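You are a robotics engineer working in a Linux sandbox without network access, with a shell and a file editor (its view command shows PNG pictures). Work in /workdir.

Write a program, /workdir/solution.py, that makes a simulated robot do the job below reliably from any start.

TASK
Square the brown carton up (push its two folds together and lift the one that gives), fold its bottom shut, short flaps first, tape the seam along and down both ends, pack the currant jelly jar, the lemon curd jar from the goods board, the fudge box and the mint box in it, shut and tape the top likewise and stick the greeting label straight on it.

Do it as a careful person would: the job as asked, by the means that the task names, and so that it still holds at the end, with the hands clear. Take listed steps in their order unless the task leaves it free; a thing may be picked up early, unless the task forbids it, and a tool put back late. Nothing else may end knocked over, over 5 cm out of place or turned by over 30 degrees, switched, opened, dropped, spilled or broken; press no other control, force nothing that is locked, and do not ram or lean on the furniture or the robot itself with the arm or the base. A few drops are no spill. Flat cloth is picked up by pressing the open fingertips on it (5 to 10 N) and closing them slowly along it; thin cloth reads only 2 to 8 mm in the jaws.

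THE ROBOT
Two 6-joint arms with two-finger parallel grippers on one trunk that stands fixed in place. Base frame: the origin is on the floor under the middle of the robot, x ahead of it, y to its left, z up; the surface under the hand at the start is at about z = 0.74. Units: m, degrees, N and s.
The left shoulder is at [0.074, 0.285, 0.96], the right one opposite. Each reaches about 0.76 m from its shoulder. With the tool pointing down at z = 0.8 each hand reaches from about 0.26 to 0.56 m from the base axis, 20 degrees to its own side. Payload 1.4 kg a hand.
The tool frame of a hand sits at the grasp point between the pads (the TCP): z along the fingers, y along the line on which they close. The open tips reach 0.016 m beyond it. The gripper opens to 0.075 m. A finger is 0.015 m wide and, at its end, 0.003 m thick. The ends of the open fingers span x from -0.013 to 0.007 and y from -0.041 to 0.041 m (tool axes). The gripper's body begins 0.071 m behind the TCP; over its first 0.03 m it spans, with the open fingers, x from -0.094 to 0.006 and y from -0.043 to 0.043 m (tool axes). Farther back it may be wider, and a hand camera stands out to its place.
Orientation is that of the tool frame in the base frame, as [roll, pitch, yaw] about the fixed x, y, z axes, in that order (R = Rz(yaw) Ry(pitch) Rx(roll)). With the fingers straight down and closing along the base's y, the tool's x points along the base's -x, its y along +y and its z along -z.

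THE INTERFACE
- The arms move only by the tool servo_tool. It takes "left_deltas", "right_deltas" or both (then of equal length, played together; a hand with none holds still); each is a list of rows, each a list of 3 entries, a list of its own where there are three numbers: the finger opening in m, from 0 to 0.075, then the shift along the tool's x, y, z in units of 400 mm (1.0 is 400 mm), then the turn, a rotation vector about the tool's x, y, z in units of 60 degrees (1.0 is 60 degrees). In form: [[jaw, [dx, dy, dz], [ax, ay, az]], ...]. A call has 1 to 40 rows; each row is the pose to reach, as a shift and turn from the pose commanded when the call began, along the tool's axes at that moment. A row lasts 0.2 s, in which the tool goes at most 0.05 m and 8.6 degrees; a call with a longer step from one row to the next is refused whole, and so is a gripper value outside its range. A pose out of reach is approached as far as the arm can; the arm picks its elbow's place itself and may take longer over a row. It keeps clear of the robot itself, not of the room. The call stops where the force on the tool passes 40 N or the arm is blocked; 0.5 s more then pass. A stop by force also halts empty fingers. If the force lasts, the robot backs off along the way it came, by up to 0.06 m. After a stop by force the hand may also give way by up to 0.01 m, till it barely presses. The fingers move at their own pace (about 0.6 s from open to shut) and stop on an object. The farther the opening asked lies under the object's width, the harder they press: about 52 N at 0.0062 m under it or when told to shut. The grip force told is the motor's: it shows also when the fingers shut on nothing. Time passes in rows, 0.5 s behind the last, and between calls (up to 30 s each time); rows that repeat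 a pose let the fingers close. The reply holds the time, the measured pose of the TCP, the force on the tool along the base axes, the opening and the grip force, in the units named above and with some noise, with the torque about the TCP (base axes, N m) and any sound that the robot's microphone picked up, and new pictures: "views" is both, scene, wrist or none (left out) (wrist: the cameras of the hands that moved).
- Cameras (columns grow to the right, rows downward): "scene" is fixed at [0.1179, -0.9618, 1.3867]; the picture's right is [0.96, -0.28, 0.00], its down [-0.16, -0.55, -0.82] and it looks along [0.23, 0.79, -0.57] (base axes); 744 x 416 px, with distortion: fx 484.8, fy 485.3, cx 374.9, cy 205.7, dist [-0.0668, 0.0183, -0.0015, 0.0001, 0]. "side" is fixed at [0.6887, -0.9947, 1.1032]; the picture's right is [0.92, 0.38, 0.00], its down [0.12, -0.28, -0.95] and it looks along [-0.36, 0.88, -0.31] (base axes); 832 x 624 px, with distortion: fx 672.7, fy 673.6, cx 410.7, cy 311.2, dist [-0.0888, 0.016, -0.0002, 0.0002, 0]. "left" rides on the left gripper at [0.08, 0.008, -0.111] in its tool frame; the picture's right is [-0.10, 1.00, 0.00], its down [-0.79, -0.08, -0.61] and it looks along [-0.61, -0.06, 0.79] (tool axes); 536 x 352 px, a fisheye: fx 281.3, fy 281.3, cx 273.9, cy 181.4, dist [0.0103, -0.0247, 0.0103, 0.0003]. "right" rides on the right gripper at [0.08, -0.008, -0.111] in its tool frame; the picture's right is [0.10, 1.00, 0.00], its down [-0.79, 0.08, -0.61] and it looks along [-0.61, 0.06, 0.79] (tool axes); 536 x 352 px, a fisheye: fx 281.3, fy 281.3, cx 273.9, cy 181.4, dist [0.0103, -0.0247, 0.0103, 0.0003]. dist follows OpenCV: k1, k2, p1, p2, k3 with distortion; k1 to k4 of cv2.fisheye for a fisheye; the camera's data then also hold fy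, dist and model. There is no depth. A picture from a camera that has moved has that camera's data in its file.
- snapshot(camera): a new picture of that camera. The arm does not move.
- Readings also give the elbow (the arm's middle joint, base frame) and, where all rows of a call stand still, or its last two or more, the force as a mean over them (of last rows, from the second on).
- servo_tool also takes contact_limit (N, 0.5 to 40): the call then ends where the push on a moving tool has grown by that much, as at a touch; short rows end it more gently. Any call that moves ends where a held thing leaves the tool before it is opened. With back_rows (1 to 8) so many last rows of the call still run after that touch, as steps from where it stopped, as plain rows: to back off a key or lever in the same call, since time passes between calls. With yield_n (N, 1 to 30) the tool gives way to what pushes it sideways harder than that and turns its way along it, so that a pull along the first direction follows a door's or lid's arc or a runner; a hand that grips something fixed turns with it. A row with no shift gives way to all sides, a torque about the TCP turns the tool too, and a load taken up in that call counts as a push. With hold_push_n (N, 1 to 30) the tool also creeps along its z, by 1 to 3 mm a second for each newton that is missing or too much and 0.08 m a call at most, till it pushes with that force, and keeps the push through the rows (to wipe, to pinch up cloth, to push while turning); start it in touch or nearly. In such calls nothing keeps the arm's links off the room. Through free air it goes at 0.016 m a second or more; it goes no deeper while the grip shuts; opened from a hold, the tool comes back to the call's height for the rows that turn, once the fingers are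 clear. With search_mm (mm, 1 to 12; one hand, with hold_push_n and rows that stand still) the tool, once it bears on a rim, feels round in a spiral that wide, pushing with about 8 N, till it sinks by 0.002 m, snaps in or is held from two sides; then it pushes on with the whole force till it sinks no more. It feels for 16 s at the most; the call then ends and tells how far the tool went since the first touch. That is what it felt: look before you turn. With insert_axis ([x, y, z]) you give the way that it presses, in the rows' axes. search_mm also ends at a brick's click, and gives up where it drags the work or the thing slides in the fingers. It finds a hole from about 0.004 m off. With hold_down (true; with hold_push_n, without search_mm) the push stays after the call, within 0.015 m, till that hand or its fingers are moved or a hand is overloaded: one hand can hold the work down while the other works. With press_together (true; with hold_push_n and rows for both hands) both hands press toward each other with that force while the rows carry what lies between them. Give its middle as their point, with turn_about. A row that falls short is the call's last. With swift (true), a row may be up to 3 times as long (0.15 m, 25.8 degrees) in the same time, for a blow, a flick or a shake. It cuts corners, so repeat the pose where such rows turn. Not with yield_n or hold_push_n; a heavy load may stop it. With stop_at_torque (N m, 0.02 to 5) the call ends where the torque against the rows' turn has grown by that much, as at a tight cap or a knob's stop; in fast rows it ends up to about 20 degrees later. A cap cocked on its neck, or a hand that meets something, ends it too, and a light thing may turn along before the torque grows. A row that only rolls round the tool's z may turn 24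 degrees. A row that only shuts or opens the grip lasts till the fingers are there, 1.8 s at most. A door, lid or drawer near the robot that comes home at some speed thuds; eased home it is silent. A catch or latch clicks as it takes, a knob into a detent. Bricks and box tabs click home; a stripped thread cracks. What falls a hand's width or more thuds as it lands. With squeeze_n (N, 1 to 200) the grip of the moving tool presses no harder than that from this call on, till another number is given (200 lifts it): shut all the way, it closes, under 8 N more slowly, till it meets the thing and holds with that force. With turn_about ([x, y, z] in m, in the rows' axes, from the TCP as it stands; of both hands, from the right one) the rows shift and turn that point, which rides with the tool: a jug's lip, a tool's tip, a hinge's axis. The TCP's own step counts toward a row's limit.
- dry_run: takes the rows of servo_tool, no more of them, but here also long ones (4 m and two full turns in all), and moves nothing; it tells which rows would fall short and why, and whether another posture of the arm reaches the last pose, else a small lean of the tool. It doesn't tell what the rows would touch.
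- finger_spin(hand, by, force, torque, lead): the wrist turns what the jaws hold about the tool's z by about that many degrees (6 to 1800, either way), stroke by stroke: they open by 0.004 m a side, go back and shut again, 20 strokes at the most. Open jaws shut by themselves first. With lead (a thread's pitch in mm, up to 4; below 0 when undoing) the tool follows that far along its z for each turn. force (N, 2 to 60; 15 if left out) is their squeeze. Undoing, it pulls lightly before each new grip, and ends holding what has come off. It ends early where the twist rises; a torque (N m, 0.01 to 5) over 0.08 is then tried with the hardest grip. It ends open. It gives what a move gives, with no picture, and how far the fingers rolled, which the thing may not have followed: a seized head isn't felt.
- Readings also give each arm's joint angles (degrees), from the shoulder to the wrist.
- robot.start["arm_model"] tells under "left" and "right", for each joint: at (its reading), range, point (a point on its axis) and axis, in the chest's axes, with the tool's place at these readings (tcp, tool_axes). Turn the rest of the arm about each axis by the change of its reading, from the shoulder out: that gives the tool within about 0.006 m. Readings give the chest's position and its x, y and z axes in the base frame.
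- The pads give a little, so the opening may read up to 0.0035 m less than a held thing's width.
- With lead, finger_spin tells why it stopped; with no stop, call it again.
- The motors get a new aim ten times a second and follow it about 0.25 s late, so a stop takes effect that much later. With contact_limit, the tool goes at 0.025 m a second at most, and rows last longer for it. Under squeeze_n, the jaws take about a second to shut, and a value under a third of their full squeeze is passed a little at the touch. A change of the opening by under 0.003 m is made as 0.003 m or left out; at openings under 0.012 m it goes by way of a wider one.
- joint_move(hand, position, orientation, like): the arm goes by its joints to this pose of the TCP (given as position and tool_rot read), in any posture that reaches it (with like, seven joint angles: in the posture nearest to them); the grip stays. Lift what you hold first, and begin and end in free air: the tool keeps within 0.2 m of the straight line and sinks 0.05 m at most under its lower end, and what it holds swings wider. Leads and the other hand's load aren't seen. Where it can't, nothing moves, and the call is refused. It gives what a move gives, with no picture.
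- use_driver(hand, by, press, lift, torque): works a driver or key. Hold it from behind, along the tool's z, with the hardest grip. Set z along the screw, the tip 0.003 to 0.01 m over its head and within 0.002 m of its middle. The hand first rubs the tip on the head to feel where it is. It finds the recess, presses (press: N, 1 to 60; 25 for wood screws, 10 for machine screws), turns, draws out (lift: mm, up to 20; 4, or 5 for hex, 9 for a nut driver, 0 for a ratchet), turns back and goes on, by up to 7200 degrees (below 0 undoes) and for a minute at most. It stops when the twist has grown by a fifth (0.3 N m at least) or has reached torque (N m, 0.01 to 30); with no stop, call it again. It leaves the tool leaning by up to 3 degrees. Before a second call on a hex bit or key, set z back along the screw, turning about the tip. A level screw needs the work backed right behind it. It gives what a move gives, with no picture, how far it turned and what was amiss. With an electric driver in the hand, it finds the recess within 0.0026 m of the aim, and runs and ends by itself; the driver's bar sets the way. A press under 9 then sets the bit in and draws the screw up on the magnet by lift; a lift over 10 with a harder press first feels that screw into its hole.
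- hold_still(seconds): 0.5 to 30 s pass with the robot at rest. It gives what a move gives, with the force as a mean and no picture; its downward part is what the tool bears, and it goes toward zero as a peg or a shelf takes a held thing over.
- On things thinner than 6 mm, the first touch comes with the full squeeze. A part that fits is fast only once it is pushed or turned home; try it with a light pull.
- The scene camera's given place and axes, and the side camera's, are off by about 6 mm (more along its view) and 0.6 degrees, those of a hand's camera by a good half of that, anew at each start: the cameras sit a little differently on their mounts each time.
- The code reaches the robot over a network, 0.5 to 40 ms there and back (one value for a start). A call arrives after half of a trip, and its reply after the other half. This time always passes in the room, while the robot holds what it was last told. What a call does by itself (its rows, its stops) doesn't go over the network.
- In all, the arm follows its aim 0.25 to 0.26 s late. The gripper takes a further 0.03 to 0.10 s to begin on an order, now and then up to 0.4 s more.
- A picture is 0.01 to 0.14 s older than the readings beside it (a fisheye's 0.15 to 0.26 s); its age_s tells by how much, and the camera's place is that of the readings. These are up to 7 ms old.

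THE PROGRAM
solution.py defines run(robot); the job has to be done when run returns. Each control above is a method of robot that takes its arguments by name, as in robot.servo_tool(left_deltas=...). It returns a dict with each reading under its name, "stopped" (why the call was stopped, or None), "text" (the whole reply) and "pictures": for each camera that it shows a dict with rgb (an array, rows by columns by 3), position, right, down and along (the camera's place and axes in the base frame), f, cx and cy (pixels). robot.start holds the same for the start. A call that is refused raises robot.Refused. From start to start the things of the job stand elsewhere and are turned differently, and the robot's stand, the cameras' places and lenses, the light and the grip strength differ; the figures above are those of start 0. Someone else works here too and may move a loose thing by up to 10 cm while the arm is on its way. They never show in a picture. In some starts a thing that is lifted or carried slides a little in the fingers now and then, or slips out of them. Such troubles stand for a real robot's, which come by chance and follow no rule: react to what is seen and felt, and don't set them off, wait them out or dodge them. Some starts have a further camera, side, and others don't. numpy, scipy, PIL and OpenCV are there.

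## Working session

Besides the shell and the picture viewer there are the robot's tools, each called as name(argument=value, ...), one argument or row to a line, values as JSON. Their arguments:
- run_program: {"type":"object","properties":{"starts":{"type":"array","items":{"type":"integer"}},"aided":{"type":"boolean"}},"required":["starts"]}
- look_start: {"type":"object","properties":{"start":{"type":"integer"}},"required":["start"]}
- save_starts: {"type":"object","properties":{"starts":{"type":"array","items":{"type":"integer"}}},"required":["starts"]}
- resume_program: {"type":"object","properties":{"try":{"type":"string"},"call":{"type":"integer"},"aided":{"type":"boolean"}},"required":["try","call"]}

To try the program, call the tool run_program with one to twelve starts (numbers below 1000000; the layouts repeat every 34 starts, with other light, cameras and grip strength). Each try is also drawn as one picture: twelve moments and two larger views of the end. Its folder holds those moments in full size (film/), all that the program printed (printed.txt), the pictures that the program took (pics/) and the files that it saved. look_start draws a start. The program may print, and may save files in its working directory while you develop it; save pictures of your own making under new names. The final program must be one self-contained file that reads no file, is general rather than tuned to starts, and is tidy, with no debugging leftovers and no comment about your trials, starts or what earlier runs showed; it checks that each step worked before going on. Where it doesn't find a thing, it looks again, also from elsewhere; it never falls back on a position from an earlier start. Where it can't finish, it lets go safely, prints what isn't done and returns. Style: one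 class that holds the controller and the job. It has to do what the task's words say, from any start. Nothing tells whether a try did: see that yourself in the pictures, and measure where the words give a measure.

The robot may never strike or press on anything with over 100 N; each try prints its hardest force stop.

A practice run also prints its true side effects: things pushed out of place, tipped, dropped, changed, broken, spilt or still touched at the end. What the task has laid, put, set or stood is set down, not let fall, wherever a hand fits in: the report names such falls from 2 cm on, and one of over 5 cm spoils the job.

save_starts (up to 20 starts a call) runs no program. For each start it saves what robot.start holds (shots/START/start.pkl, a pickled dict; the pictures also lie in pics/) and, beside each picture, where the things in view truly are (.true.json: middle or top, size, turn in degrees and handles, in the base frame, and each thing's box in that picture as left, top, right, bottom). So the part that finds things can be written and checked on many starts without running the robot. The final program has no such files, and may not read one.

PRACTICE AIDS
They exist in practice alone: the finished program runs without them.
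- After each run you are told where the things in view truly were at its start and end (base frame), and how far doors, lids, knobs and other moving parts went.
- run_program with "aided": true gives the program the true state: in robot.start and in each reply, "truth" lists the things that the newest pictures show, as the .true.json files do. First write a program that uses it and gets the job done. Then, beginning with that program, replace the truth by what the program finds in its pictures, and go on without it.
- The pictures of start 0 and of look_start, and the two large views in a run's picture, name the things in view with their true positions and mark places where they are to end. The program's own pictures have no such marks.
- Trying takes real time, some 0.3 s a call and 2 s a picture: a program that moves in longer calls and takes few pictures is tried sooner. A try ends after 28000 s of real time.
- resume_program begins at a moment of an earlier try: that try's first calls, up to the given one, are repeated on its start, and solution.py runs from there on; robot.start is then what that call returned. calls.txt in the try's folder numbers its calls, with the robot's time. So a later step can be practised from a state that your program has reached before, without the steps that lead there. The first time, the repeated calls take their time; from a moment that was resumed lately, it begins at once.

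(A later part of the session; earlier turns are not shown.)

```bash
cd /workdir; cat src/72_carry.py src/74_fold.py
```

```text
    # ------------------------------------------------------------------ carrying the empty carton

    def work_places(self, end, taping=False):
        """Frames of the standing carton, that end up, at which both arms can work on it, and what each costs."""
        xy = WORK_PLACE[end] + lattice(np.arange(-0.06, 0.061, 0.01), np.arange(-0.2, 0.13, 0.01))
        spots = pose(np.insert(xy, 2, TABLE + 0.02, 1), spin(2, WORK_HEADING))
        needed = np.vstack([lattice([-0.15, 0.15], np.linspace(-0.09, 0.09, 7), [0.02]),
                            lattice(np.linspace(-0.11, 0.11, 7), [-0.15, 0.1], [-0.015])])
        room = self.room(place(spots, needed), ("carton", "tape gun") + self.packed)
        x, y = (xy - WORK_PLACE[end]).T
        cramped = np.minimum(x, 0) * (end == "top")
        best = np.argmin(np.hypot(2 * x, y - cramped) + 8 * np.maximum(0.02 - room, 0)
                         + 8 * np.maximum(self.edge + 0.115 - xy[:, 0], 0))
        centre = np.r_[xy[best], TABLE + (0.127 if end == "bottom" else SHUT)]
        yaw = WORK_HEADING + 300 * cramped[best] * (not taping)
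        return [(pose(centre, spin(2, yaw + turn + half) @ spin(0, 90 - 90 * ENDS[end])), 0.0002 * abs(turn))
                for turn in (0, -10, 10, 25, 45, -30, 65, -55, 90) for half in (0, 180)]

    def flap_grips(self, side, reach=(0.052,), slants=np.arange(-70, 71, 10)):
        """Tool poses, in a flap's frame, that take it by its faces, and the choices that they stand for."""
        half = self.wall(side, 0)[1] / 2 - 0.02
        choice = options(np.linspace(-half, half, 7), reach, slants, [0, 180])
        along, reach, slant, roll = choice
        return tip_at(np.c_[along, 0 * along, reach], spin(1, slant) @ DOWN @ spin(2, roll)), choice

    def plan_carry(self, frame, targets):
        """How to take the carton by a flap and set it down at the best of some frames with their costs."""
        plates, plans = self.plates(self.shear, self.bends).values(), []
        for side in HINGE:
            grips, (along, _, slant, _) = self.flap_grips(side, [0.05])
            flap, later = (self.flap("bottom", side, self.bends["bottom", side], s) for s in (self.shear, min(self.shear, RELAXED)))
            fit = np.minimum(self.fitting(flap @ grips, plates, 0.04), 0.01)
            grips, along, fit = grips[fit > 0.003], along[fit > 0.003], fit[fit > 0.003]
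            rim = place(frame @ flap, FLAP * UP)
            swivels = [0] if abs((frame @ flap)[2, 0]) < 0.8 else [0, -12, 12, -24, 24]
            swung = pose(rim, spin(2, swivels)) @ pose(-rim) @ frame
            taken, grips = (swung[:, None] @ flap @ grips).reshape(-1, 4, 4), later @ grips
            steps = np.stack([backed(taken, 0.045), taken, shifted(taken, 0.04 * UP)], 1)
            cramped = np.maximum(0.01 - self.room(place(swung, self.outline(plates, 0.03)[0])), 0)
            cost = ((0.00012 + cramped)[:, None] * np.abs(swivels)[:, None] + 0.05 * np.abs(along)).ravel()
            for hand in HANDS:
                ends = np.array([[at @ grips, shifted(at @ grips, 0.02 * UP)] for at, _ in targets])
                ease = np.minimum(self.solve(hand, ends)[1].min(1), 10) * 0.001
                prices = np.array([price for _, price in targets])
                goal = np.argmax(ease - prices[:, None] - (ease < 0.003), 0)
                enough = np.minimum(fit, 2 * ease[goal, np.arange(len(grips))])
                total = cost + np.tile(prices[goal], len(swivels))
                best, worth = self.choose(hand, steps, total, np.tile(enough, len(swivels)), jaw=0.05,
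                                          ignore=["carton"], other=False)
                swivel, k = swivels[best // len(grips)], best % len(grips)
                plans.append(SimpleNamespace(hand=hand, side=side, tool=taken[best], grip=grips[k], swivel=swivel,
                                             target=targets[goal[k]][0], worth=worth, merit=worth - total[best]))
        return max(plans, key=lambda plan: plan.merit)

    def off_flap(self, hand, tool, end, side):
        """The nearest pose, along the fingers or toward the rim, at which a hand is clear of a flap."""
        flap = self.obstacles[f"carton {end} {side}"]
        ways = unit(np.outer([0, 1, 2, 3], flap.frame[:3, 2]) - np.outer([3, 2, 1, 0], tool[:3, 2]))
        shifts = (np.arange(0.03, 0.1, 0.008)[:, None, None] * ways).reshape(-1, 3)
        tools = pose(tool[:3, 3] + shifts, tool[:3, :3])
        off = np.minimum(self.fitting(tools, [flap], 0), 0.012)
        return tools[self.choose(hand, tools[:, None], 0.05 * np.linalg.norm(shifts, axis=1), off, jaw=0.03, other=False)[0]]

    def take_flap(self, hand, tool, end, side, jaw):
        """Grip a flap by its faces; where the fingers shut on something else, let go and say False."""
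        near = self.off_flap(hand, tool, end, side)
        self.go(hand, near, jaw)
        self.settle(hand)
        if self.line(**{hand: tool}, speed=0.05):
            self.settle(hand, within=0.004, tries=1)
            if jaw > 0.04:
                self.grip(hand, 0, squeeze_n=20)
            if 0.0013 < self.grip(hand, 0, squeeze_n=200) < 0.005:
                return True
        self.leave(hand, jaw, near)
        return False

    def grasp(self, hand, tool, width, squeeze, back):
        """Move an open hand on to a pose and shut it; where it does not hold that width, draw back and say False."""
        jaw = self.jaw[hand]
        if self.line(**{hand: tool}, speed=0.06):
            self.settle(hand, within=0.003, tries=1)
            if np.linalg.norm(self.miss(hand)) < 0.009 and abs(self.grip(hand, 0, squeeze_n=squeeze) - width) < 0.005:
                return True
        self.leave(hand, jaw, backed(tool, back))
        return False

    def leave(self, hand, jaw, clear):
        """Open the fingers and draw them away to a pose."""
        self.load[hand], self.bearing[hand] = None, TIP * UP
        self.grip(hand, jaw, push={hand: 0 * UP})
        self.line(**{hand: clear}, speed=0.08)

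    def carry(self, targets):
        """Take the empty carton by a flap and stand it at one of some frames."""
        frame = self.at["carton"]
        plan = self.plan_carry(frame, targets)
        hand, goal, relaxed = plan.hand, plan.target @ plan.grip, min(self.shear, RELAXED)
        self.rest(MATE[hand])
        if not self.take_flap(hand, plan.tool, "bottom", plan.side, 0.06 if plan.swivel else 0.04):
            return self.inspect(frame, slack=14)
        corners = lattice([-0.095, 0, 0.095], [-0.066, 0, 0.066], [-0.115, -0.04, 0.04, 0.115])
        self.take("carton", hand, inverse(plan.grip), 0.1, np.c_[corners, 0 * corners[:, 0] + 0.012])
        self.line(**{hand: shifted(plan.tool, 0.04 * UP)}, speed=0.05)
        self.go(hand, shifted(goal, 0.02 * UP), speed=0.15)
        self.settle(hand, within=0.004, tries=1)
        self.line(**{hand: goal}, speed=0.03)
        self.shear = relaxed
        self.note("carton", plan.target)
        self.load[hand] = None
        self.leave(hand, 0.035, self.off_flap(hand, goal, "bottom", plan.side))
        self.inspect(plan.target, slack=14)

    def take(self, name, hand, in_hand, mass, balls, centre=(0, 0, 0)):
        """Record that a hand bears a thing: its frame in the tool's, its mass and balls that cover it."""
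        self.forget(name)
        self.load[hand] = SimpleNamespace(name=name, frame=in_hand, mass=mass, centre=place(in_hand, centre),
                                          balls=np.c_[place(in_hand, balls[:, :3]), balls[:, 3]], width=self.width(hand))

    def bring(self, end, within=0.02, degrees=3.5, taping=False):
        """Stand the carton, that end up, where both arms can work on it, its x axis to the left."""
        for attempt in range(6):
            targets = self.work_places(end, taping)
            frame, best = self.at["carton"], targets[0][0]
            if (frame[2, 2] * ENDS[end] > 0.9 and np.linalg.norm(frame[:2, 3] - best[:2, 3]) < within * (1 + attempt / 4)
                    and abs(wrap(heading(frame[:3, 0]) - heading(best[:3, 0]), 180)) < degrees * (1 + attempt / 4)):
                break
            if max(self.bends["bottom", side] for side in HINGE) > 30:
                self.shove(best)
            else:
                self.carry(targets)
        else:
            raise Unfinished("the carton cannot be stood where it is to be worked on")
        if frame[:3, 0] @ best[:3, 0] < 0:
            self.bends = {(e, OPPOSITE[side]): bend for (e, side), bend in self.bends.items()}
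            self.note("carton", frame @ pose(matrix=spin(2, 180)))

    # ------------------------------------------------------------------ folding the flaps

    def other_plates(self, end, side):
        """The carton's parts but for one flap, and the goods in it, as they stand."""
        return [box for name, box in self.obstacles.items()
                if name.startswith(("carton",) + self.packed) and name != f"carton {end} {side}"]

    @staticmethod
    def rolling(choice, angle):
        """Tool poses, in the upright flap's frame: they bend it gripped, then press it on with the outer fingertip."""
        along, first_slant, roll, last_slant, last_bend = choice
        t, opened = np.clip((angle - GRIPPED) / 30, 0, 1), angle > GRIPPED
        axes = (spin(0, min(angle, GRIPPED) * (1 - t) + last_bend * t) @ spin(1, first_slant * (1 - t) + last_slant * t)
                @ DOWN @ spin(2, roll))
        spot = np.multiply.outer(along, EX) + spin(0, angle) @ [0, 0.002 * opened, np.interp(angle, [55, 125], [0.056, 0.052])]
        return pose(spot, axes) @ pose(np.multiply.outer(opened * (roll / 90 - 1), 0.015 * EY) - TIP * UP)

    def plan_crease(self, end, side, last):
        """Which hand is to crease a short flap, and how."""
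        upright = self.at["carton"] @ self.flap(end, side, 0, self.shear)
        choice = options(np.linspace(-0.06, 0.06, 9), np.arange(-60, 61, 10), [0, 180], np.arange(-40, 41, 10), [-20, -5, 10, 25])
        choice = choice[:, np.abs(choice[1] - choice[3]) <= 30]
        first = self.bends[end, side]
        tools = [upright @ self.rolling(choice, max(a, first)) for a in (0, 28, GRIPPED, GRIPPED + 1, 70, 85, last)]
        tools = np.stack([backed(tools[0], 0.035)] + tools + [shifted(tools[-2], 0.025 * UP)], 1)
        plans = []
        for hand in HANDS:
            margin = self.solve(hand, tools)[1].min(1)
            able = np.flatnonzero(margin >= min(margin.max() - 3, 3))
            fit = self.fitting(tools[able], self.other_plates(end, side), 0.03, 4).min(1)
            cost = 0.00002 * np.abs(choice[1] - choice[3])[able] + 0.02 * np.abs(choice[0, able])
            best, worth = self.choose(hand, tools[able], cost, np.minimum(fit, 0.012), jaw=0.03, ignore=("carton",) + self.packed,
                                      other=False)
            plans.append(SimpleNamespace(hand=hand, choice=choice[:, able[best]], upright=upright, worth=worth))
        return max(plans, key=lambda plan: plan.worth)

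    def crease(self, end, side, last):
        """Bend a short flap in past flat and hold it there, so that it stays low when it springs back."""
        plan, first = self.plan_crease(end, side, last), self.bends[end, side]
        hand = plan.hand

        def way(*angles):
            return {hand: [plan.upright @ self.rolling(plan.choice, angle) for angle in angles]}

        tool = way(first)[hand][0]
        self.make_way(hand, np.array(way(first, 55, last)[hand]))
        if first > GRIPPED:
            self.go(hand, shifted(tool, 0.03 * UP), 0.03)
        elif self.take_flap(hand, tool, end, side, 0.03):
            self.bearing[hand] = place(inverse(tool), plan.upright[:3, 3])
            self.lean(**{hand: -7 * UP})
            self.line(**way(*np.linspace(first, GRIPPED, 5)[1:]), speed=0.05, turn_speed=25)
        else:
            return
        first = max(first, GRIPPED)
        self.jaw[hand], self.bearing[hand] = 0.03, np.array([0, 0.015 * (1 - plan.choice[2] / 90), TIP])
        self.line(**way(first + 2), speed=0.03, hold=2, push={hand: -6 * UP - plan.upright[:3, 1]})
        self.line(**way(*np.linspace(first, last, 8)[1:]), speed=0.04, turn_speed=25, hold=1, push={hand: -6 * UP})
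        self.robot.hold_still(seconds=SETTING_TIME)
        back = way(last - 15, 85)[hand]
        self.line(**{hand: back + [shifted(back[1], 0.025 * UP)]}, speed=0.06, push={hand: [0 * UP] * 3})
        self.bearing[hand] = TIP * UP
        self.bends[end, side], self.shear = 0.6 * last, np.clip(self.shear, -4, 4)

    def seam(self, end):
        """A frame on the middle of the shut upper end: x along the seam to the left, z up."""
        frame = self.at["carton"]
        return pose(frame[:3, 3] + SHUT * UP, spin(2, heading(frame[:3, 0])))

    def plan_long(self, end, side, other):
        """How the left hand is to grip a long flap so that it can bend it nearly flat."""
        frame, first = self.at["carton"], self.bends[end, side]
        grips, (along, reach, _, _) = self.flap_grips(side, [0.045, 0.055], np.arange(-100, 101, 10))
        tools = np.stack([frame @ self.flap(end, side, max(a, first), self.shear) @ grips for a in (0, 25, 50, 78)], 1)
        others = self.other_plates(end, side)
        fit = np.minimum(self.fitting(tools[:, 0], others + [self.obstacles[f"carton {end} {side}"]], 0.035),
                         2 * self.fitting(tools[:, 1:3], others, 0.004).min(1) + 0.004)
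        fit = np.minimum(fit, self.fitting(tools[:, 3], [block(frame, [0.217, 0.157, 0.1])], 0.004) + 0.01)
        tools = np.concatenate([backed(tools[:, :1], 0.04), tools], 1)
        best, worth = self.choose("left", tools, 0.05 * (0.055 - reach), np.minimum(fit, 0.012), jaw=0.004,
                                  ignore=("carton",) + self.packed, other=other)
        return SimpleNamespace(grip=grips[best], worth=worth)

    def plan_holding(self, end):
        """Where the right hand's open fingertips hold both short flaps down, clear of the far long flap."""
        seam = self.seam(end)
        rims = [FLAP * np.sin(np.radians(min(self.bends[end, side], 90))) for side in ("left", "right")]
        across, pitch, turn = options([0.01, 0.02, 0.03], np.arange(5, 31, 5), [-12, 0, 12])
        spots = np.c_[0 * across + (rims[0] - rims[1]) / 2, across, 0 * across - 0.011]
        tools = seam @ tip_at(spots, attitude(turn - 90, pitch))
        tools = np.stack([shifted(tools, 0.05 * UP), tools], 1)
        walls = [box for name, box in self.obstacles.items() if name.endswith(("front", "back"))]
        cost = 0.1 * np.abs(across - 0.02) + 0.0001 * (np.abs(pitch - 20) + 2 * np.abs(turn))
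        best, worth = self.choose("right", tools, cost, np.minimum(self.fitting(tools, walls, OPEN).min(1), 0.008), jaw=OPEN,
                                  ignore=("carton",) + self.packed, other=False)
        return SimpleNamespace(tool=tools[best, 1], worth=worth)

    def fold_long(self, end, side, holding):
        """Bend a long flap over the short ones and hold it there; the right hand may keep those down at first."""
        frame, first = self.at["carton"], self.bends[end, side]
        if holding:
            hold = self.plan_holding(end).tool
            self.make_way("right", hold)
            self.go("right", shifted(hold, 0.05 * UP), OPEN)
            self.settle("right")
            self.line(right=shifted(hold, -(hold[:3, 3] - self.seam(end)[:3, 3]) @ frame[:3, 0] * frame[:3, 0]), speed=0.04,
                      push={"right": -2.5 * UP})
        else:
            self.rest("right")
        grip = self.plan_long(end, side, True).grip

        def way(*angles):
            return [frame @ self.flap(end, side, angle, self.shear) @ grip for angle in angles]

        taken = self.take_flap("left", way(first)[0], end, side, 0.03)
        if taken:
            self.bearing["left"] = place(inverse(grip), np.clip(grip[0, 3], -0.06, 0.06) * EX)
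            self.lean(left=-4 * UP)
            self.line(left=way(*np.linspace(first, max(first, 45), 6)[1:]), speed=0.05, turn_speed=25)
        if holding:
            self.line(right=shifted(backed(self.aimed("right"), 0.1), 0.01 * UP), push={"right": 0 * UP})
        if taken:
            self.line(left=way(55, 65, 78), speed=0.05, turn_speed=25)
            self.robot.hold_still(seconds=SETTING_TIME)
            self.line(left=way(65, 47), speed=0.05, push={"left": 0 * UP})
            self.bends.update({(end, side): 44.0, (end, "left"): 84.0, (end, "right"): 84.0})
            self.note("carton", frame)
            self.leave("left", 0.025, self.off_flap("left", way(47)[0], end, side))

    def fold(self, end):
        """Fold one end's flaps in, the short ones first, each till it stays far enough down."""
        far, near = ("front", "back") if end == "bottom" else ("back", "front")
        over_jars = 105 if end == "top" else 122
        for side, last in (("left", over_jars), ("right", 122), (far, 78), (near, 78)):
            for attempt in range(5):
                if self.bends[end, side] > 0.6 * last - (13 if last == 78 else 9):
                    break
                if attempt == 4:
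                    raise Unfinished(f"a {end} flap does not stay down")
                self.bring(end, 0.04, 14)
                if last == 78:
                    self.fold_long(end, side, side == far)
                else:
                    self.crease(end, side, last)
                self.inspect(self.at["carton"], 8 if last > 78 else 0, [(end, side)])
```

```bash
cd /workdir; grep -n "" runs/081_start36/log.txt | sed -n '/CK s3/,$p' | cut -c1-230 | head -150
```

```text
129:[160] 407s real 648 cpu 79 CK s3
130:[161] 412s rest:643 l[362 446 964] e[-3 -1 -1] o2/0 r1 w0.0 
131:[162] 416s reach_for:1174 r[455 -582 806] e[-1 -0 0] o6/1 r0 w50.2 
132:[163] 416s confirm tape gun 1 fit 0.79 moved[5 0] err[4 6] 0
133:[164] 417s grasp:1516 r[494 -584 758] e[-1 0 2] o4/0 r0 w50.2 
134:[165] 419s grasp:1518 r[496 -586 759] e[1 -2 3] o4/0 r0 w21.8 
135:[166] 421s take_gun:1755 r[498 -586 797] e[2 -2 -0] o43/7 r1 w21.8 
136:[167] 423s put_down:1764 r[303 -620 788] e[0 -3 1] o14/4 r1 w21.8 
137:[168] 425s put_down:1766 r[304 -618 760] e[1 -2 1] o13/4 r1 w21.8 
138:[169] 426s put_down:1768 r[305 -618 759] e[2 -2 3] o12/2 r1 w21.8 
139:[170] 428s leave:1526 r[304 -617 758] e[1 -0 1] o7/1 r1 w49.9 
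140:[171] 429s leave:1527 r[272 -628 803] e[0 2 -3] o10/1 r1 w49.9 
141:[172] 435s reach_for:1174 r[286 -623 813] e[-1 1 -0] o5/1 r0 w49.9 
142:[173] 435s confirm tape gun 1 fit 0.94 moved[-5 -4] err[-2 5] 0
143:[174] 437s grasp:1516 r[292 -622 753] e[-1 0 -1] o5/1 r0 w49.9 
144:[175] 438s grasp:1518 r[292 -623 752] e[-1 -0 -2] o4/1 r0 w21.8 
145:[176] 440s take_gun:1755 r[293 -623 790] e[0 -0 -4] o28/4 r0 w21.8 
146:[177] 444s tack:1830 l[405 -123 1002] e[-4 -3 3] o9/1 r0 w74.9 
147:[180] 450s tack:1832 l[408 -120 945] e[-1 0 5] o58/10 r1 w74.9 
148:[181] 452s tack:1834 l[408 -123 925] e[-1 -3 4] o83/15 r1 w26.0 
149:   [182] stopped in row 6 (right hand): the held thing left the tool; the commanded pose is now the measured one []
150:[184] 456s TROUBLE taping its bottom Unfinished('the tape gun has slipped out of the right hand') ['<lambda>:2184', 'tape:1905', 'tack:1839', 'go:609', 'sweep:598', 'play:66', 'play:491', 'send:517', 'lose:533']
151:[184] 456s real 715 cpu 81 CK trouble184
152:[185] 458s leave:1526 r[397 -596 900] e[-0 -0 -0] o0/0 r0 w0.0 
153:[186] 459s leave:1527 r[397 -596 900] e[-0 -0 -0] o0/0 r0 w0.0 
154:[187] 460s leave:1526 l[420 -137 952] e[4 -4 9] o10/2 r2 w46.3 
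155:[188] 461s leave:1527 l[418 -133 968] e[2 0 -5] o11/1 r0 w46.3 
156:[189] 465s rest:643 l[367 447 964] e[1 1 -1] o5/0 r0 w46.3 
157:[190] 468s rest:643 r[337 -497 970] e[-1 -0 -0] o3/1 r0 w0.0 
158:[191] 472s lookout:1148 l[400 -71 1029] e[1 -3 -0] o2/1 r0 w0.0 
159:[193] 476s lookout:1148 r[366 -246 1035] e[0 1 2] o3/1 r0 w0.0 
160:[194] 476s recover(2) [469 -146 867] 118 err [-6 5 1] [0 -0 -0] shear 0/1 fit 0.55 bl8/88 br24/88 bf49/50 bb52/50
161:[195] 487s pinch:1943 l[410 -34 848] e[2 -1 1] o8/1 r0 w0.0 
162:[196] 496s pinch:1943 r[530 -259 848] e[1 0 1] o6/1 r0 w0.0 
163:[197] 497s pinch:1945 l[417 -48 848] e[0 1 1] o4/1 r0 w0.0 r[520 -244 843] e[-0 -1 -4] o7/1 r1 w0.0 
164:[198] 499s pinch:1946 l[416 -48 847] e[-1 1 -0] o42/9 r1 w0.0 r[519 -242 844] e[-2 1 -3] o24/4 r1 w0.0 
165:[199] 500s pinch:1950 l[403 -69 847] e[3 -0 -0] o51/10 r0 w0.0 r[518 -254 849] e[1 1 2] o23/4 r0 w0.0 
166:[200] 502s pinch:1950 l[385 -90 847] e[2 -1 -0] o54/11 r0 w0.0 r[515 -266 849] e[1 -1 2] o25/5 r1 w0.0 
167:[201] 503s pinch:1952 l[383 -87 845] e[-0 2 -2] o4/0 r0 w0.0 r[513 -267 846] e[-1 -2 -1] o2/0 r0 w0.0 
168:[202] 504s pinch:1953 l[372 -73 843] e[-1 1 -4] o6/1 r1 w0.0 r[525 -280 849] e[0 -0 2] o5/0 r0 w0.0 
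169:[203] 507s lookout:1148 l[349 -114 1028] e[0 -1 -1] o2/1 r0 w0.0 
170:[205] 517s lookout:1148 r[409 -285 1033] e[0 -1 -1] o6/1 r0 w0.0 
171:[206] 517s shove(2) [449 -179 867] 126 err [-6 4 1] [0 -0 0] shear 0/1 fit 0.48 bl8/88 br24/88 bf49/50 bb52/50
172:[207] 524s rest:643 l[365 446 965] e[-1 -1 -1] o3/0 r0 w0.0 
173:[208] 527s take_flap:1502 r[461 -286 1006] e[-1 0 0] o1/1 r0 w29.9 
174:[209] 528s take_flap:1504 r[471 -285 970] e[-0 0 1] o6/0 r1 w29.9 
175:[210] 530s take_flap:1508 r[471 -285 969] e[-0 0 -1] o5/0 r1 w0.0 
176:[211] 531s leave:1526 r[471 -285 967] e[-0 1 -2] o3/0 r1 w29.9 
177:[212] 532s leave:1527 r[462 -286 1005] e[-0 0 -1] o6/1 r0 w29.9 
178:[213] 536s lookout:1148 l[396 -74 1029] e[1 -1 0] o2/1 r0 w0.0 
179:[215] 539s lookout:1148 r[384 -272 1033] e[2 -0 -0] o3/1 r0 w0.0 
180:[216] 539s fold(2) [450 -179 867] 126 err [-5 4 1] [0 -0 0] shear 0/1 fit 0.76 bl89/88 br24/88 bf49/50 bb52/50
181:[217] 544s take_flap:1502 r[374 -151 1002] e[1 -0 2] o2/1 r0 w29.9 
182:[219] 548s take_flap:1504 r[363 -138 965] e[-1 -0 0] o0/1 r0 w29.9 
183:[220] 549s take_flap:1508 r[363 -138 965] e[-1 -0 -0] o0/0 r0 w0.0 
184:[221] 551s leave:1526 r[363 -138 965] e[-1 0 -0] o0/0 r0 w29.9 
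185:[222] 552s leave:1527 r[372 -151 999] e[-1 0 -1] o2/0 r0 w29.9 
186:[223] 553s lookout:1148 l[396 -75 1030] e[0 -2 0] o2/1 r0 w0.0 
187:[225] 556s lookout:1148 r[361 -252 1033] e[0 -0 -1] o1/1 r0 w0.0 
188:[226] 556s fold(2) [449 -179 867] 126 err [-6 4 1] [0 -0 -0] shear 0/1 fit 0.83 bl89/88 br87/88 bf49/50 bb52/50
189:[227] 560s pinch:1943 l[374 -74 847] e[0 1 0] o4/1 r0 w0.0 
190:[228] 568s pinch:1943 r[524 -284 848] e[-1 -2 1] o7/1 r0 w0.0 
191:[230] 572s pinch:1945 l[384 -89 848] e[-0 0 1] o4/1 r0 w0.0 r[514 -268 842] e[-0 -1 -5] o7/1 r1 w0.0 
192:[231] 573s pinch:1946 l[383 -88 847] e[-1 1 0] o49/10 r1 w0.0 r[513 -267 843] e[-0 1 -4] o28/6 r1 w0.0 
193:[232] 574s pinch:1950 l[378 -98 847] e[1 -1 -0] o53/11 r0 w0.0 r[513 -270 850] e[1 0 3] o26/6 r0 w0.0 
194:[233] 575s pinch:1950 l[372 -106 846] e[2 -1 -1] o55/11 r0 w0.0 r[512 -275 849] e[1 -1 2] o27/7 r1 w0.0 
195:[234] 577s pinch:1952 l[369 -105 844] e[-1 1 -3] o3/0 r0 w0.0 r[512 -277 848] e[1 -2 1] o4/1 r0 w0.0 
196:[235] 578s pinch:1953 l[358 -92 844] e[0 0 -3] o5/1 r0 w0.0 r[523 -288 849] e[0 0 2] o5/1 r0 w0.0 
197:[236] 580s lookout:1148 l[342 -122 1029] e[0 1 0] o3/0 r0 w0.0 
198:[238] 590s lookout:1148 r[397 -295 1031] e[-0 1 -2] o8/2 r0 w0.0 
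199:[239] 590s shove(2) [442 -193 867] 130 err [-5 3 1] [0 -0 0] shear 0/1 fit 0.60 bl89/88 br87/88 bf49/50 bb52/50
200:[240] 594s rest:643 l[366 447 963] e[-0 0 -2] o4/0 r0 w0.0 
201:[241] 601s reach_for:1174 r[399 -612 815] e[2 -2 2] o3/1 r1 w49.7 
202:[243] 603s confirm tape gun 1 fit 0.32 NO err[26 66] 7
203:[244] 606s lookout:1148 r[420 -513 878] e[0 0 -3] o5/1 r1 w0.0 
204:[245] 606s confirm tape gun 1 fit 0.07 NO err[26 66] 7
205:[246] 609s lookout:1148 r[334 -577 919] e[0 -1 3] o2/0 r1 w0.0 
206:[247] 609s confirm tape gun 2 fit 0.09 NO err[26 66] 7
207:[247] 609s confirm tape gun 2 fit 0.96 moved[0 -2] err[-4 7] 1
208:[247] 609s found tape gun [398 -574] err [-4 7] 1
209:[248] 614s reach_for:1174 r[360 -665 814] e[2 -0 1] o5/1 r0 w49.7 
210:[250] 616s confirm tape gun 1 fit 0.92 moved[0 0] err[-4 7] 1
211:[251] 617s grasp:1516 r[365 -656 757] e[-1 -1 3] o9/1 r0 w49.7 
212:[253] 621s grasp:1518 r[366 -656 753] e[0 -0 -2] o2/0 r0 w21.8 
213:[254] 622s take_gun:1755 r[367 -655 793] e[1 1 -1] o26/3 r0 w21.8 
214:[255] 627s tack:1830 l[397 -141 999] e[0 -1 -1] o5/0 r0 w74.9 
215:[256] 629s tack:1832 l[396 -140 940] e[-1 -0 1] o55/10 r0 w74.9 
216:[257] 631s tack:1834 l[396 -141 926] e[-1 -1 4] o84/15 r1 w26.3 
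217:   [258] stopped in row 7 (right hand): the held thing left the tool; the commanded pose is now the measured one ['heard: thud']
218:[260] 636s TROUBLE taping its bottom Unfinished('the tape gun has slipped out of the right hand') ['<lambda>:2184', 'tape:1905', 'tack:1839', 'go:609', 'sweep:598', 'play:66', 'play:491', 'send:517', 'lose:533']
219:[260] 636s real 932 cpu 112 CK trouble260
220:[261] 637s leave:1526 r[470 -589 938] e[-0 -0 -0] o1/0 r0 w0.0 
221:[262] 638s leave:1527 r[470 -589 938] e[-0 -0 -0] o1/0 r0 w0.0 
222:[263] 639s leave:1526 l[406 -156 951] e[3 -5 8] o10/2 r2 w46.3 
223:[264] 640s leave:1527 l[404 -151 967] e[0 1 -6] o12/1 r0 w46.3 
224:[265] 644s rest:643 l[364 447 965] e[-2 0 -0] o2/0 r0 w46.3 
225:[266] 646s rest:643 r[336 -498 970] e[-1 -1 -1] o2/1 r0 w0.0 
226:[267] 650s lookout:1148 l[386 -88 1031] e[-4 -2 2] o4/1 r0 w0.0 
227:[269] 654s lookout:1148 r[352 -263 1032] e[0 0 -2] o6/1 r0 w0.0 
228:[270] 654s recover(2) [483 -128 867] 104 err [-4 5 1] [0 -0 0] shear 2/1 fit 0.71 bl84/88 br-2/88 bf70/52 bb55/52
229:[271] 669s pinch:1943 l[455 -4 848] e[3 -1 1] o9/1 r0 w0.0 
230:[272] 672s pinch:1943 r[513 -251 846] e[-1 1 -1] o3/1 r0 w0.0 
231:[275] 677s pinch:1945 l[457 -21 850] e[0 -0 3] o4/1 r0 w0.0 r[511 -235 845] e[1 -1 -2] o5/1 r0 w0.0 
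232:[276] 678s pinch:1946 l[456 -22 850] e[-1 -1 3] o31/6 r0 w0.0 r[509 -234 844] e[-0 0 -3] o38/7 r0 w0.0 
233:[277] 680s pinch:1950 l[440 -38 850] e[2 -2 3] o39/7 r1 w0.0 r[511 -244 849] e[0 0 2] o35/8 r0 w0.0 
234:[278] 681s pinch:1950 l[423 -54 850] e[3 -1 3] o43/9 r0 w0.0 r[514 -252 850] e[2 0 3] o36/9 r1 w0.0 
235:[279] 683s pinch:1952 l[422 -52 848] e[2 -0 1] o4/0 r0 w0.0 r[513 -255 848] e[1 -2 1] o2/0 r0 w0.0 
236:[280] 684s pinch:1953 l[412 -36 845] e[-1 -0 -2] o6/1 r0 w0.0 r[520 -268 850] e[1 1 3] o5/1 r1 w0.0 
237:[281] 689s lookout:1148 l[349 -140 1027] e[-0 -1 -3] o3/1 r0 w0.0 
238:[283] 694s lookout:1148 r[460 -266 1031] e[1 1 -2] o4/1 r0 w0.0 
239:[284] 694s shove(2) [466 -153 867] 114 err [-6 5 1] [0 -0 -0] shear 2/1 fit 0.57 bl84/88 br-2/88 bf70/52 bb55/52
240:[285] 702s rest:643 l[366 447 961] e[0 0 -4] o5/1 r0 w0.0 
241:[286] 706s take_flap:1502 r[373 -73 1007] e[0 -1 0] o2/1 r0 w29.9 
242:[287] 708s take_flap:1504 r[381 -71 969] e[-0 -0 -1] o4/1 r0 w29.9 
243:[288] 709s take_flap:1508 r[381 -71 967] e[0 -0 -3] o2/1 r0 w0.0 
244:[289] 711s leave:1526 r[381 -71 967] e[0 -0 -3] o2/0 r0 w29.9 
245:[290] 712s leave:1527 r[372 -74 1005] e[0 -1 -2] o7/1 r0 w29.9 
246:[291] 715s lookout:1148 l[409 -12 999] e[0 -0 2] o3/1 r0 w0.0 
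247:[293] 717s lookout:1148 r[349 -201 1025] e[-2 -1 -1] o2/1 r0 w0.0 
248:[294] 717s fold(2) [467 -154 867] 114 err [-5 5 1] [0 -0 0] shear 0/1 fit 0.73 bl84/88 br13/88 bf70/52 bb55/52
249:[295] 721s pinch:1943 l[416 -35 848] e[1 1 1] o4/0 r0 w0.0 
250:[296] 725s pinch:1943 r[517 -267 849] e[-2 3 2] o7/1 r0 w0.0 
251:[298] 728s pinch:1945 l[422 -53 848] e[0 -0 1] o4/1 r0 w0.0 r[511 -255 844] e[-1 -1 -3] o5/1 r1 w0.0 
252:[299] 730s pinch:1946 l[421 -53 848] e[-1 0 1] o39/8 r0 w0.0 r[510 -254 844] e[-2 -0 -3] o38/8 r0 w0.0 
253:[300] 731s pinch:1950 l[405 -72 847] e[2 -1 0] o49/9 r1 w0.0 r[512 -263 847] e[0 -1 0] o34/9 r1 w0.0 
254:[301] 733s pinch:1950 l[387 -89 847] e[3 -0 0] o53/10 r1 w0.0 r[513 -269 848] e[2 0 1] o33/9 r1 w0.0 
255:[302] 734s pinch:1952 l[386 -90 846] e[1 -1 -1] o3/0 r1 w0.0 r[513 -271 847] e[1 -2 -0] o2/1 r0 w0.0 
256:[303] 735s pinch:1953 l[373 -74 843] e[-1 0 -4] o6/1 r1 w0.0 r[522 -283 849] e[0 1 2] o6/0 r0 w0.0 
257:[304] 738s lookout:1148 l[349 -115 1028] e[1 -1 -1] o2/0 r0 w0.0 
258:[306] 743s lookout:1148 r[408 -284 1032] e[0 2 -2] o3/1 r0 w0.0 
259:[307] 743s shove(2) [451 -181 867] 125 err [-5 4 1] [-0 0 -0] shear 0/1 fit 0.58 bl84/88 br13/88 bf70/52 bb55/52
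260:[308] 750s rest:643 l[364 446 965] e[-2 -0 -1] o3/0 r1 w0.0 
261:[309] 754s take_flap:1502 r[356 -141 1005] e[-0 1 1] o2/1 r0 w29.9 
262:[310] 755s take_flap:1504 r[359 -130 968] e[-1 -0 -1] o4/0 r0 w29.9 
263:[311] 757s take_flap:1508 r[358 -130 965] e[-1 -0 -3] o2/0 r0 w0.0 
264:[312] 758s leave:1526 r[358 -130 965] e[-1 -0 -3] o2/0 r0 w29.9 
265:[313] 760s leave:1527 r[356 -142 1003] e[-0 -0 -1] o6/1 r0 w29.9 
266:[314] 763s lookout:1148 l[395 -77 1029] e[-1 -2 -0] o1/1 r0 w0.0 
267:[316] 766s lookout:1148 r[360 -252 1031] e[-1 1 -2] o3/1 r0 w0.0 
268:[317] 766s fold(2) [451 -181 867] 125 err [-5 4 1] [0 -0 0] shear 0/1 fit 0.76 bl84/88 br23/88 bf70/52 bb55/52
269:[318] 772s take_flap:1502 r[365 -154 999] e[-1 1 0] o1/0 r0 w29.9 
270:[319] 773s take_flap:1504 r[364 -136 964] e[-2 1 -2] o3/1 r0 w29.9 
271:[320] 774s take_flap:1508 r[364 -136 962] e[-2 1 -4] o1/0 r1 w0.0 
272:[321] 776s leave:1526 r[364 -136 962] e[-2 1 -4] o1/0 r1 w29.9 
273:[322] 777s leave:1527 r[365 -154 999] e[-1 1 -0] o5/1 r0 w29.9 
274:[323] 778s lookout:1148 l[396 -77 1029] e[-1 -2 -0] o1/1 r0 w0.0 
275:[325] 782s lookout:1148 r[363 -253 1031] e[1 -1 -2] o3/1 r0 w0.0 
276:[326] 782s fold(2) [451 -180 867] 125 err [-5 4 1] [0 -0 -0] shear 0/1 fit 0.74 bl84/88 br88/88 bf70/52 bb55/52
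277:[327] 786s pinch:1943 l[376 -73 847] e[-2 2 0] o6/0 r0 w0.0 
278:[328] 794s pinch:1943 r[522 -286 842] e[-2 -1 -5] o3/1 r0 w0.0 
```

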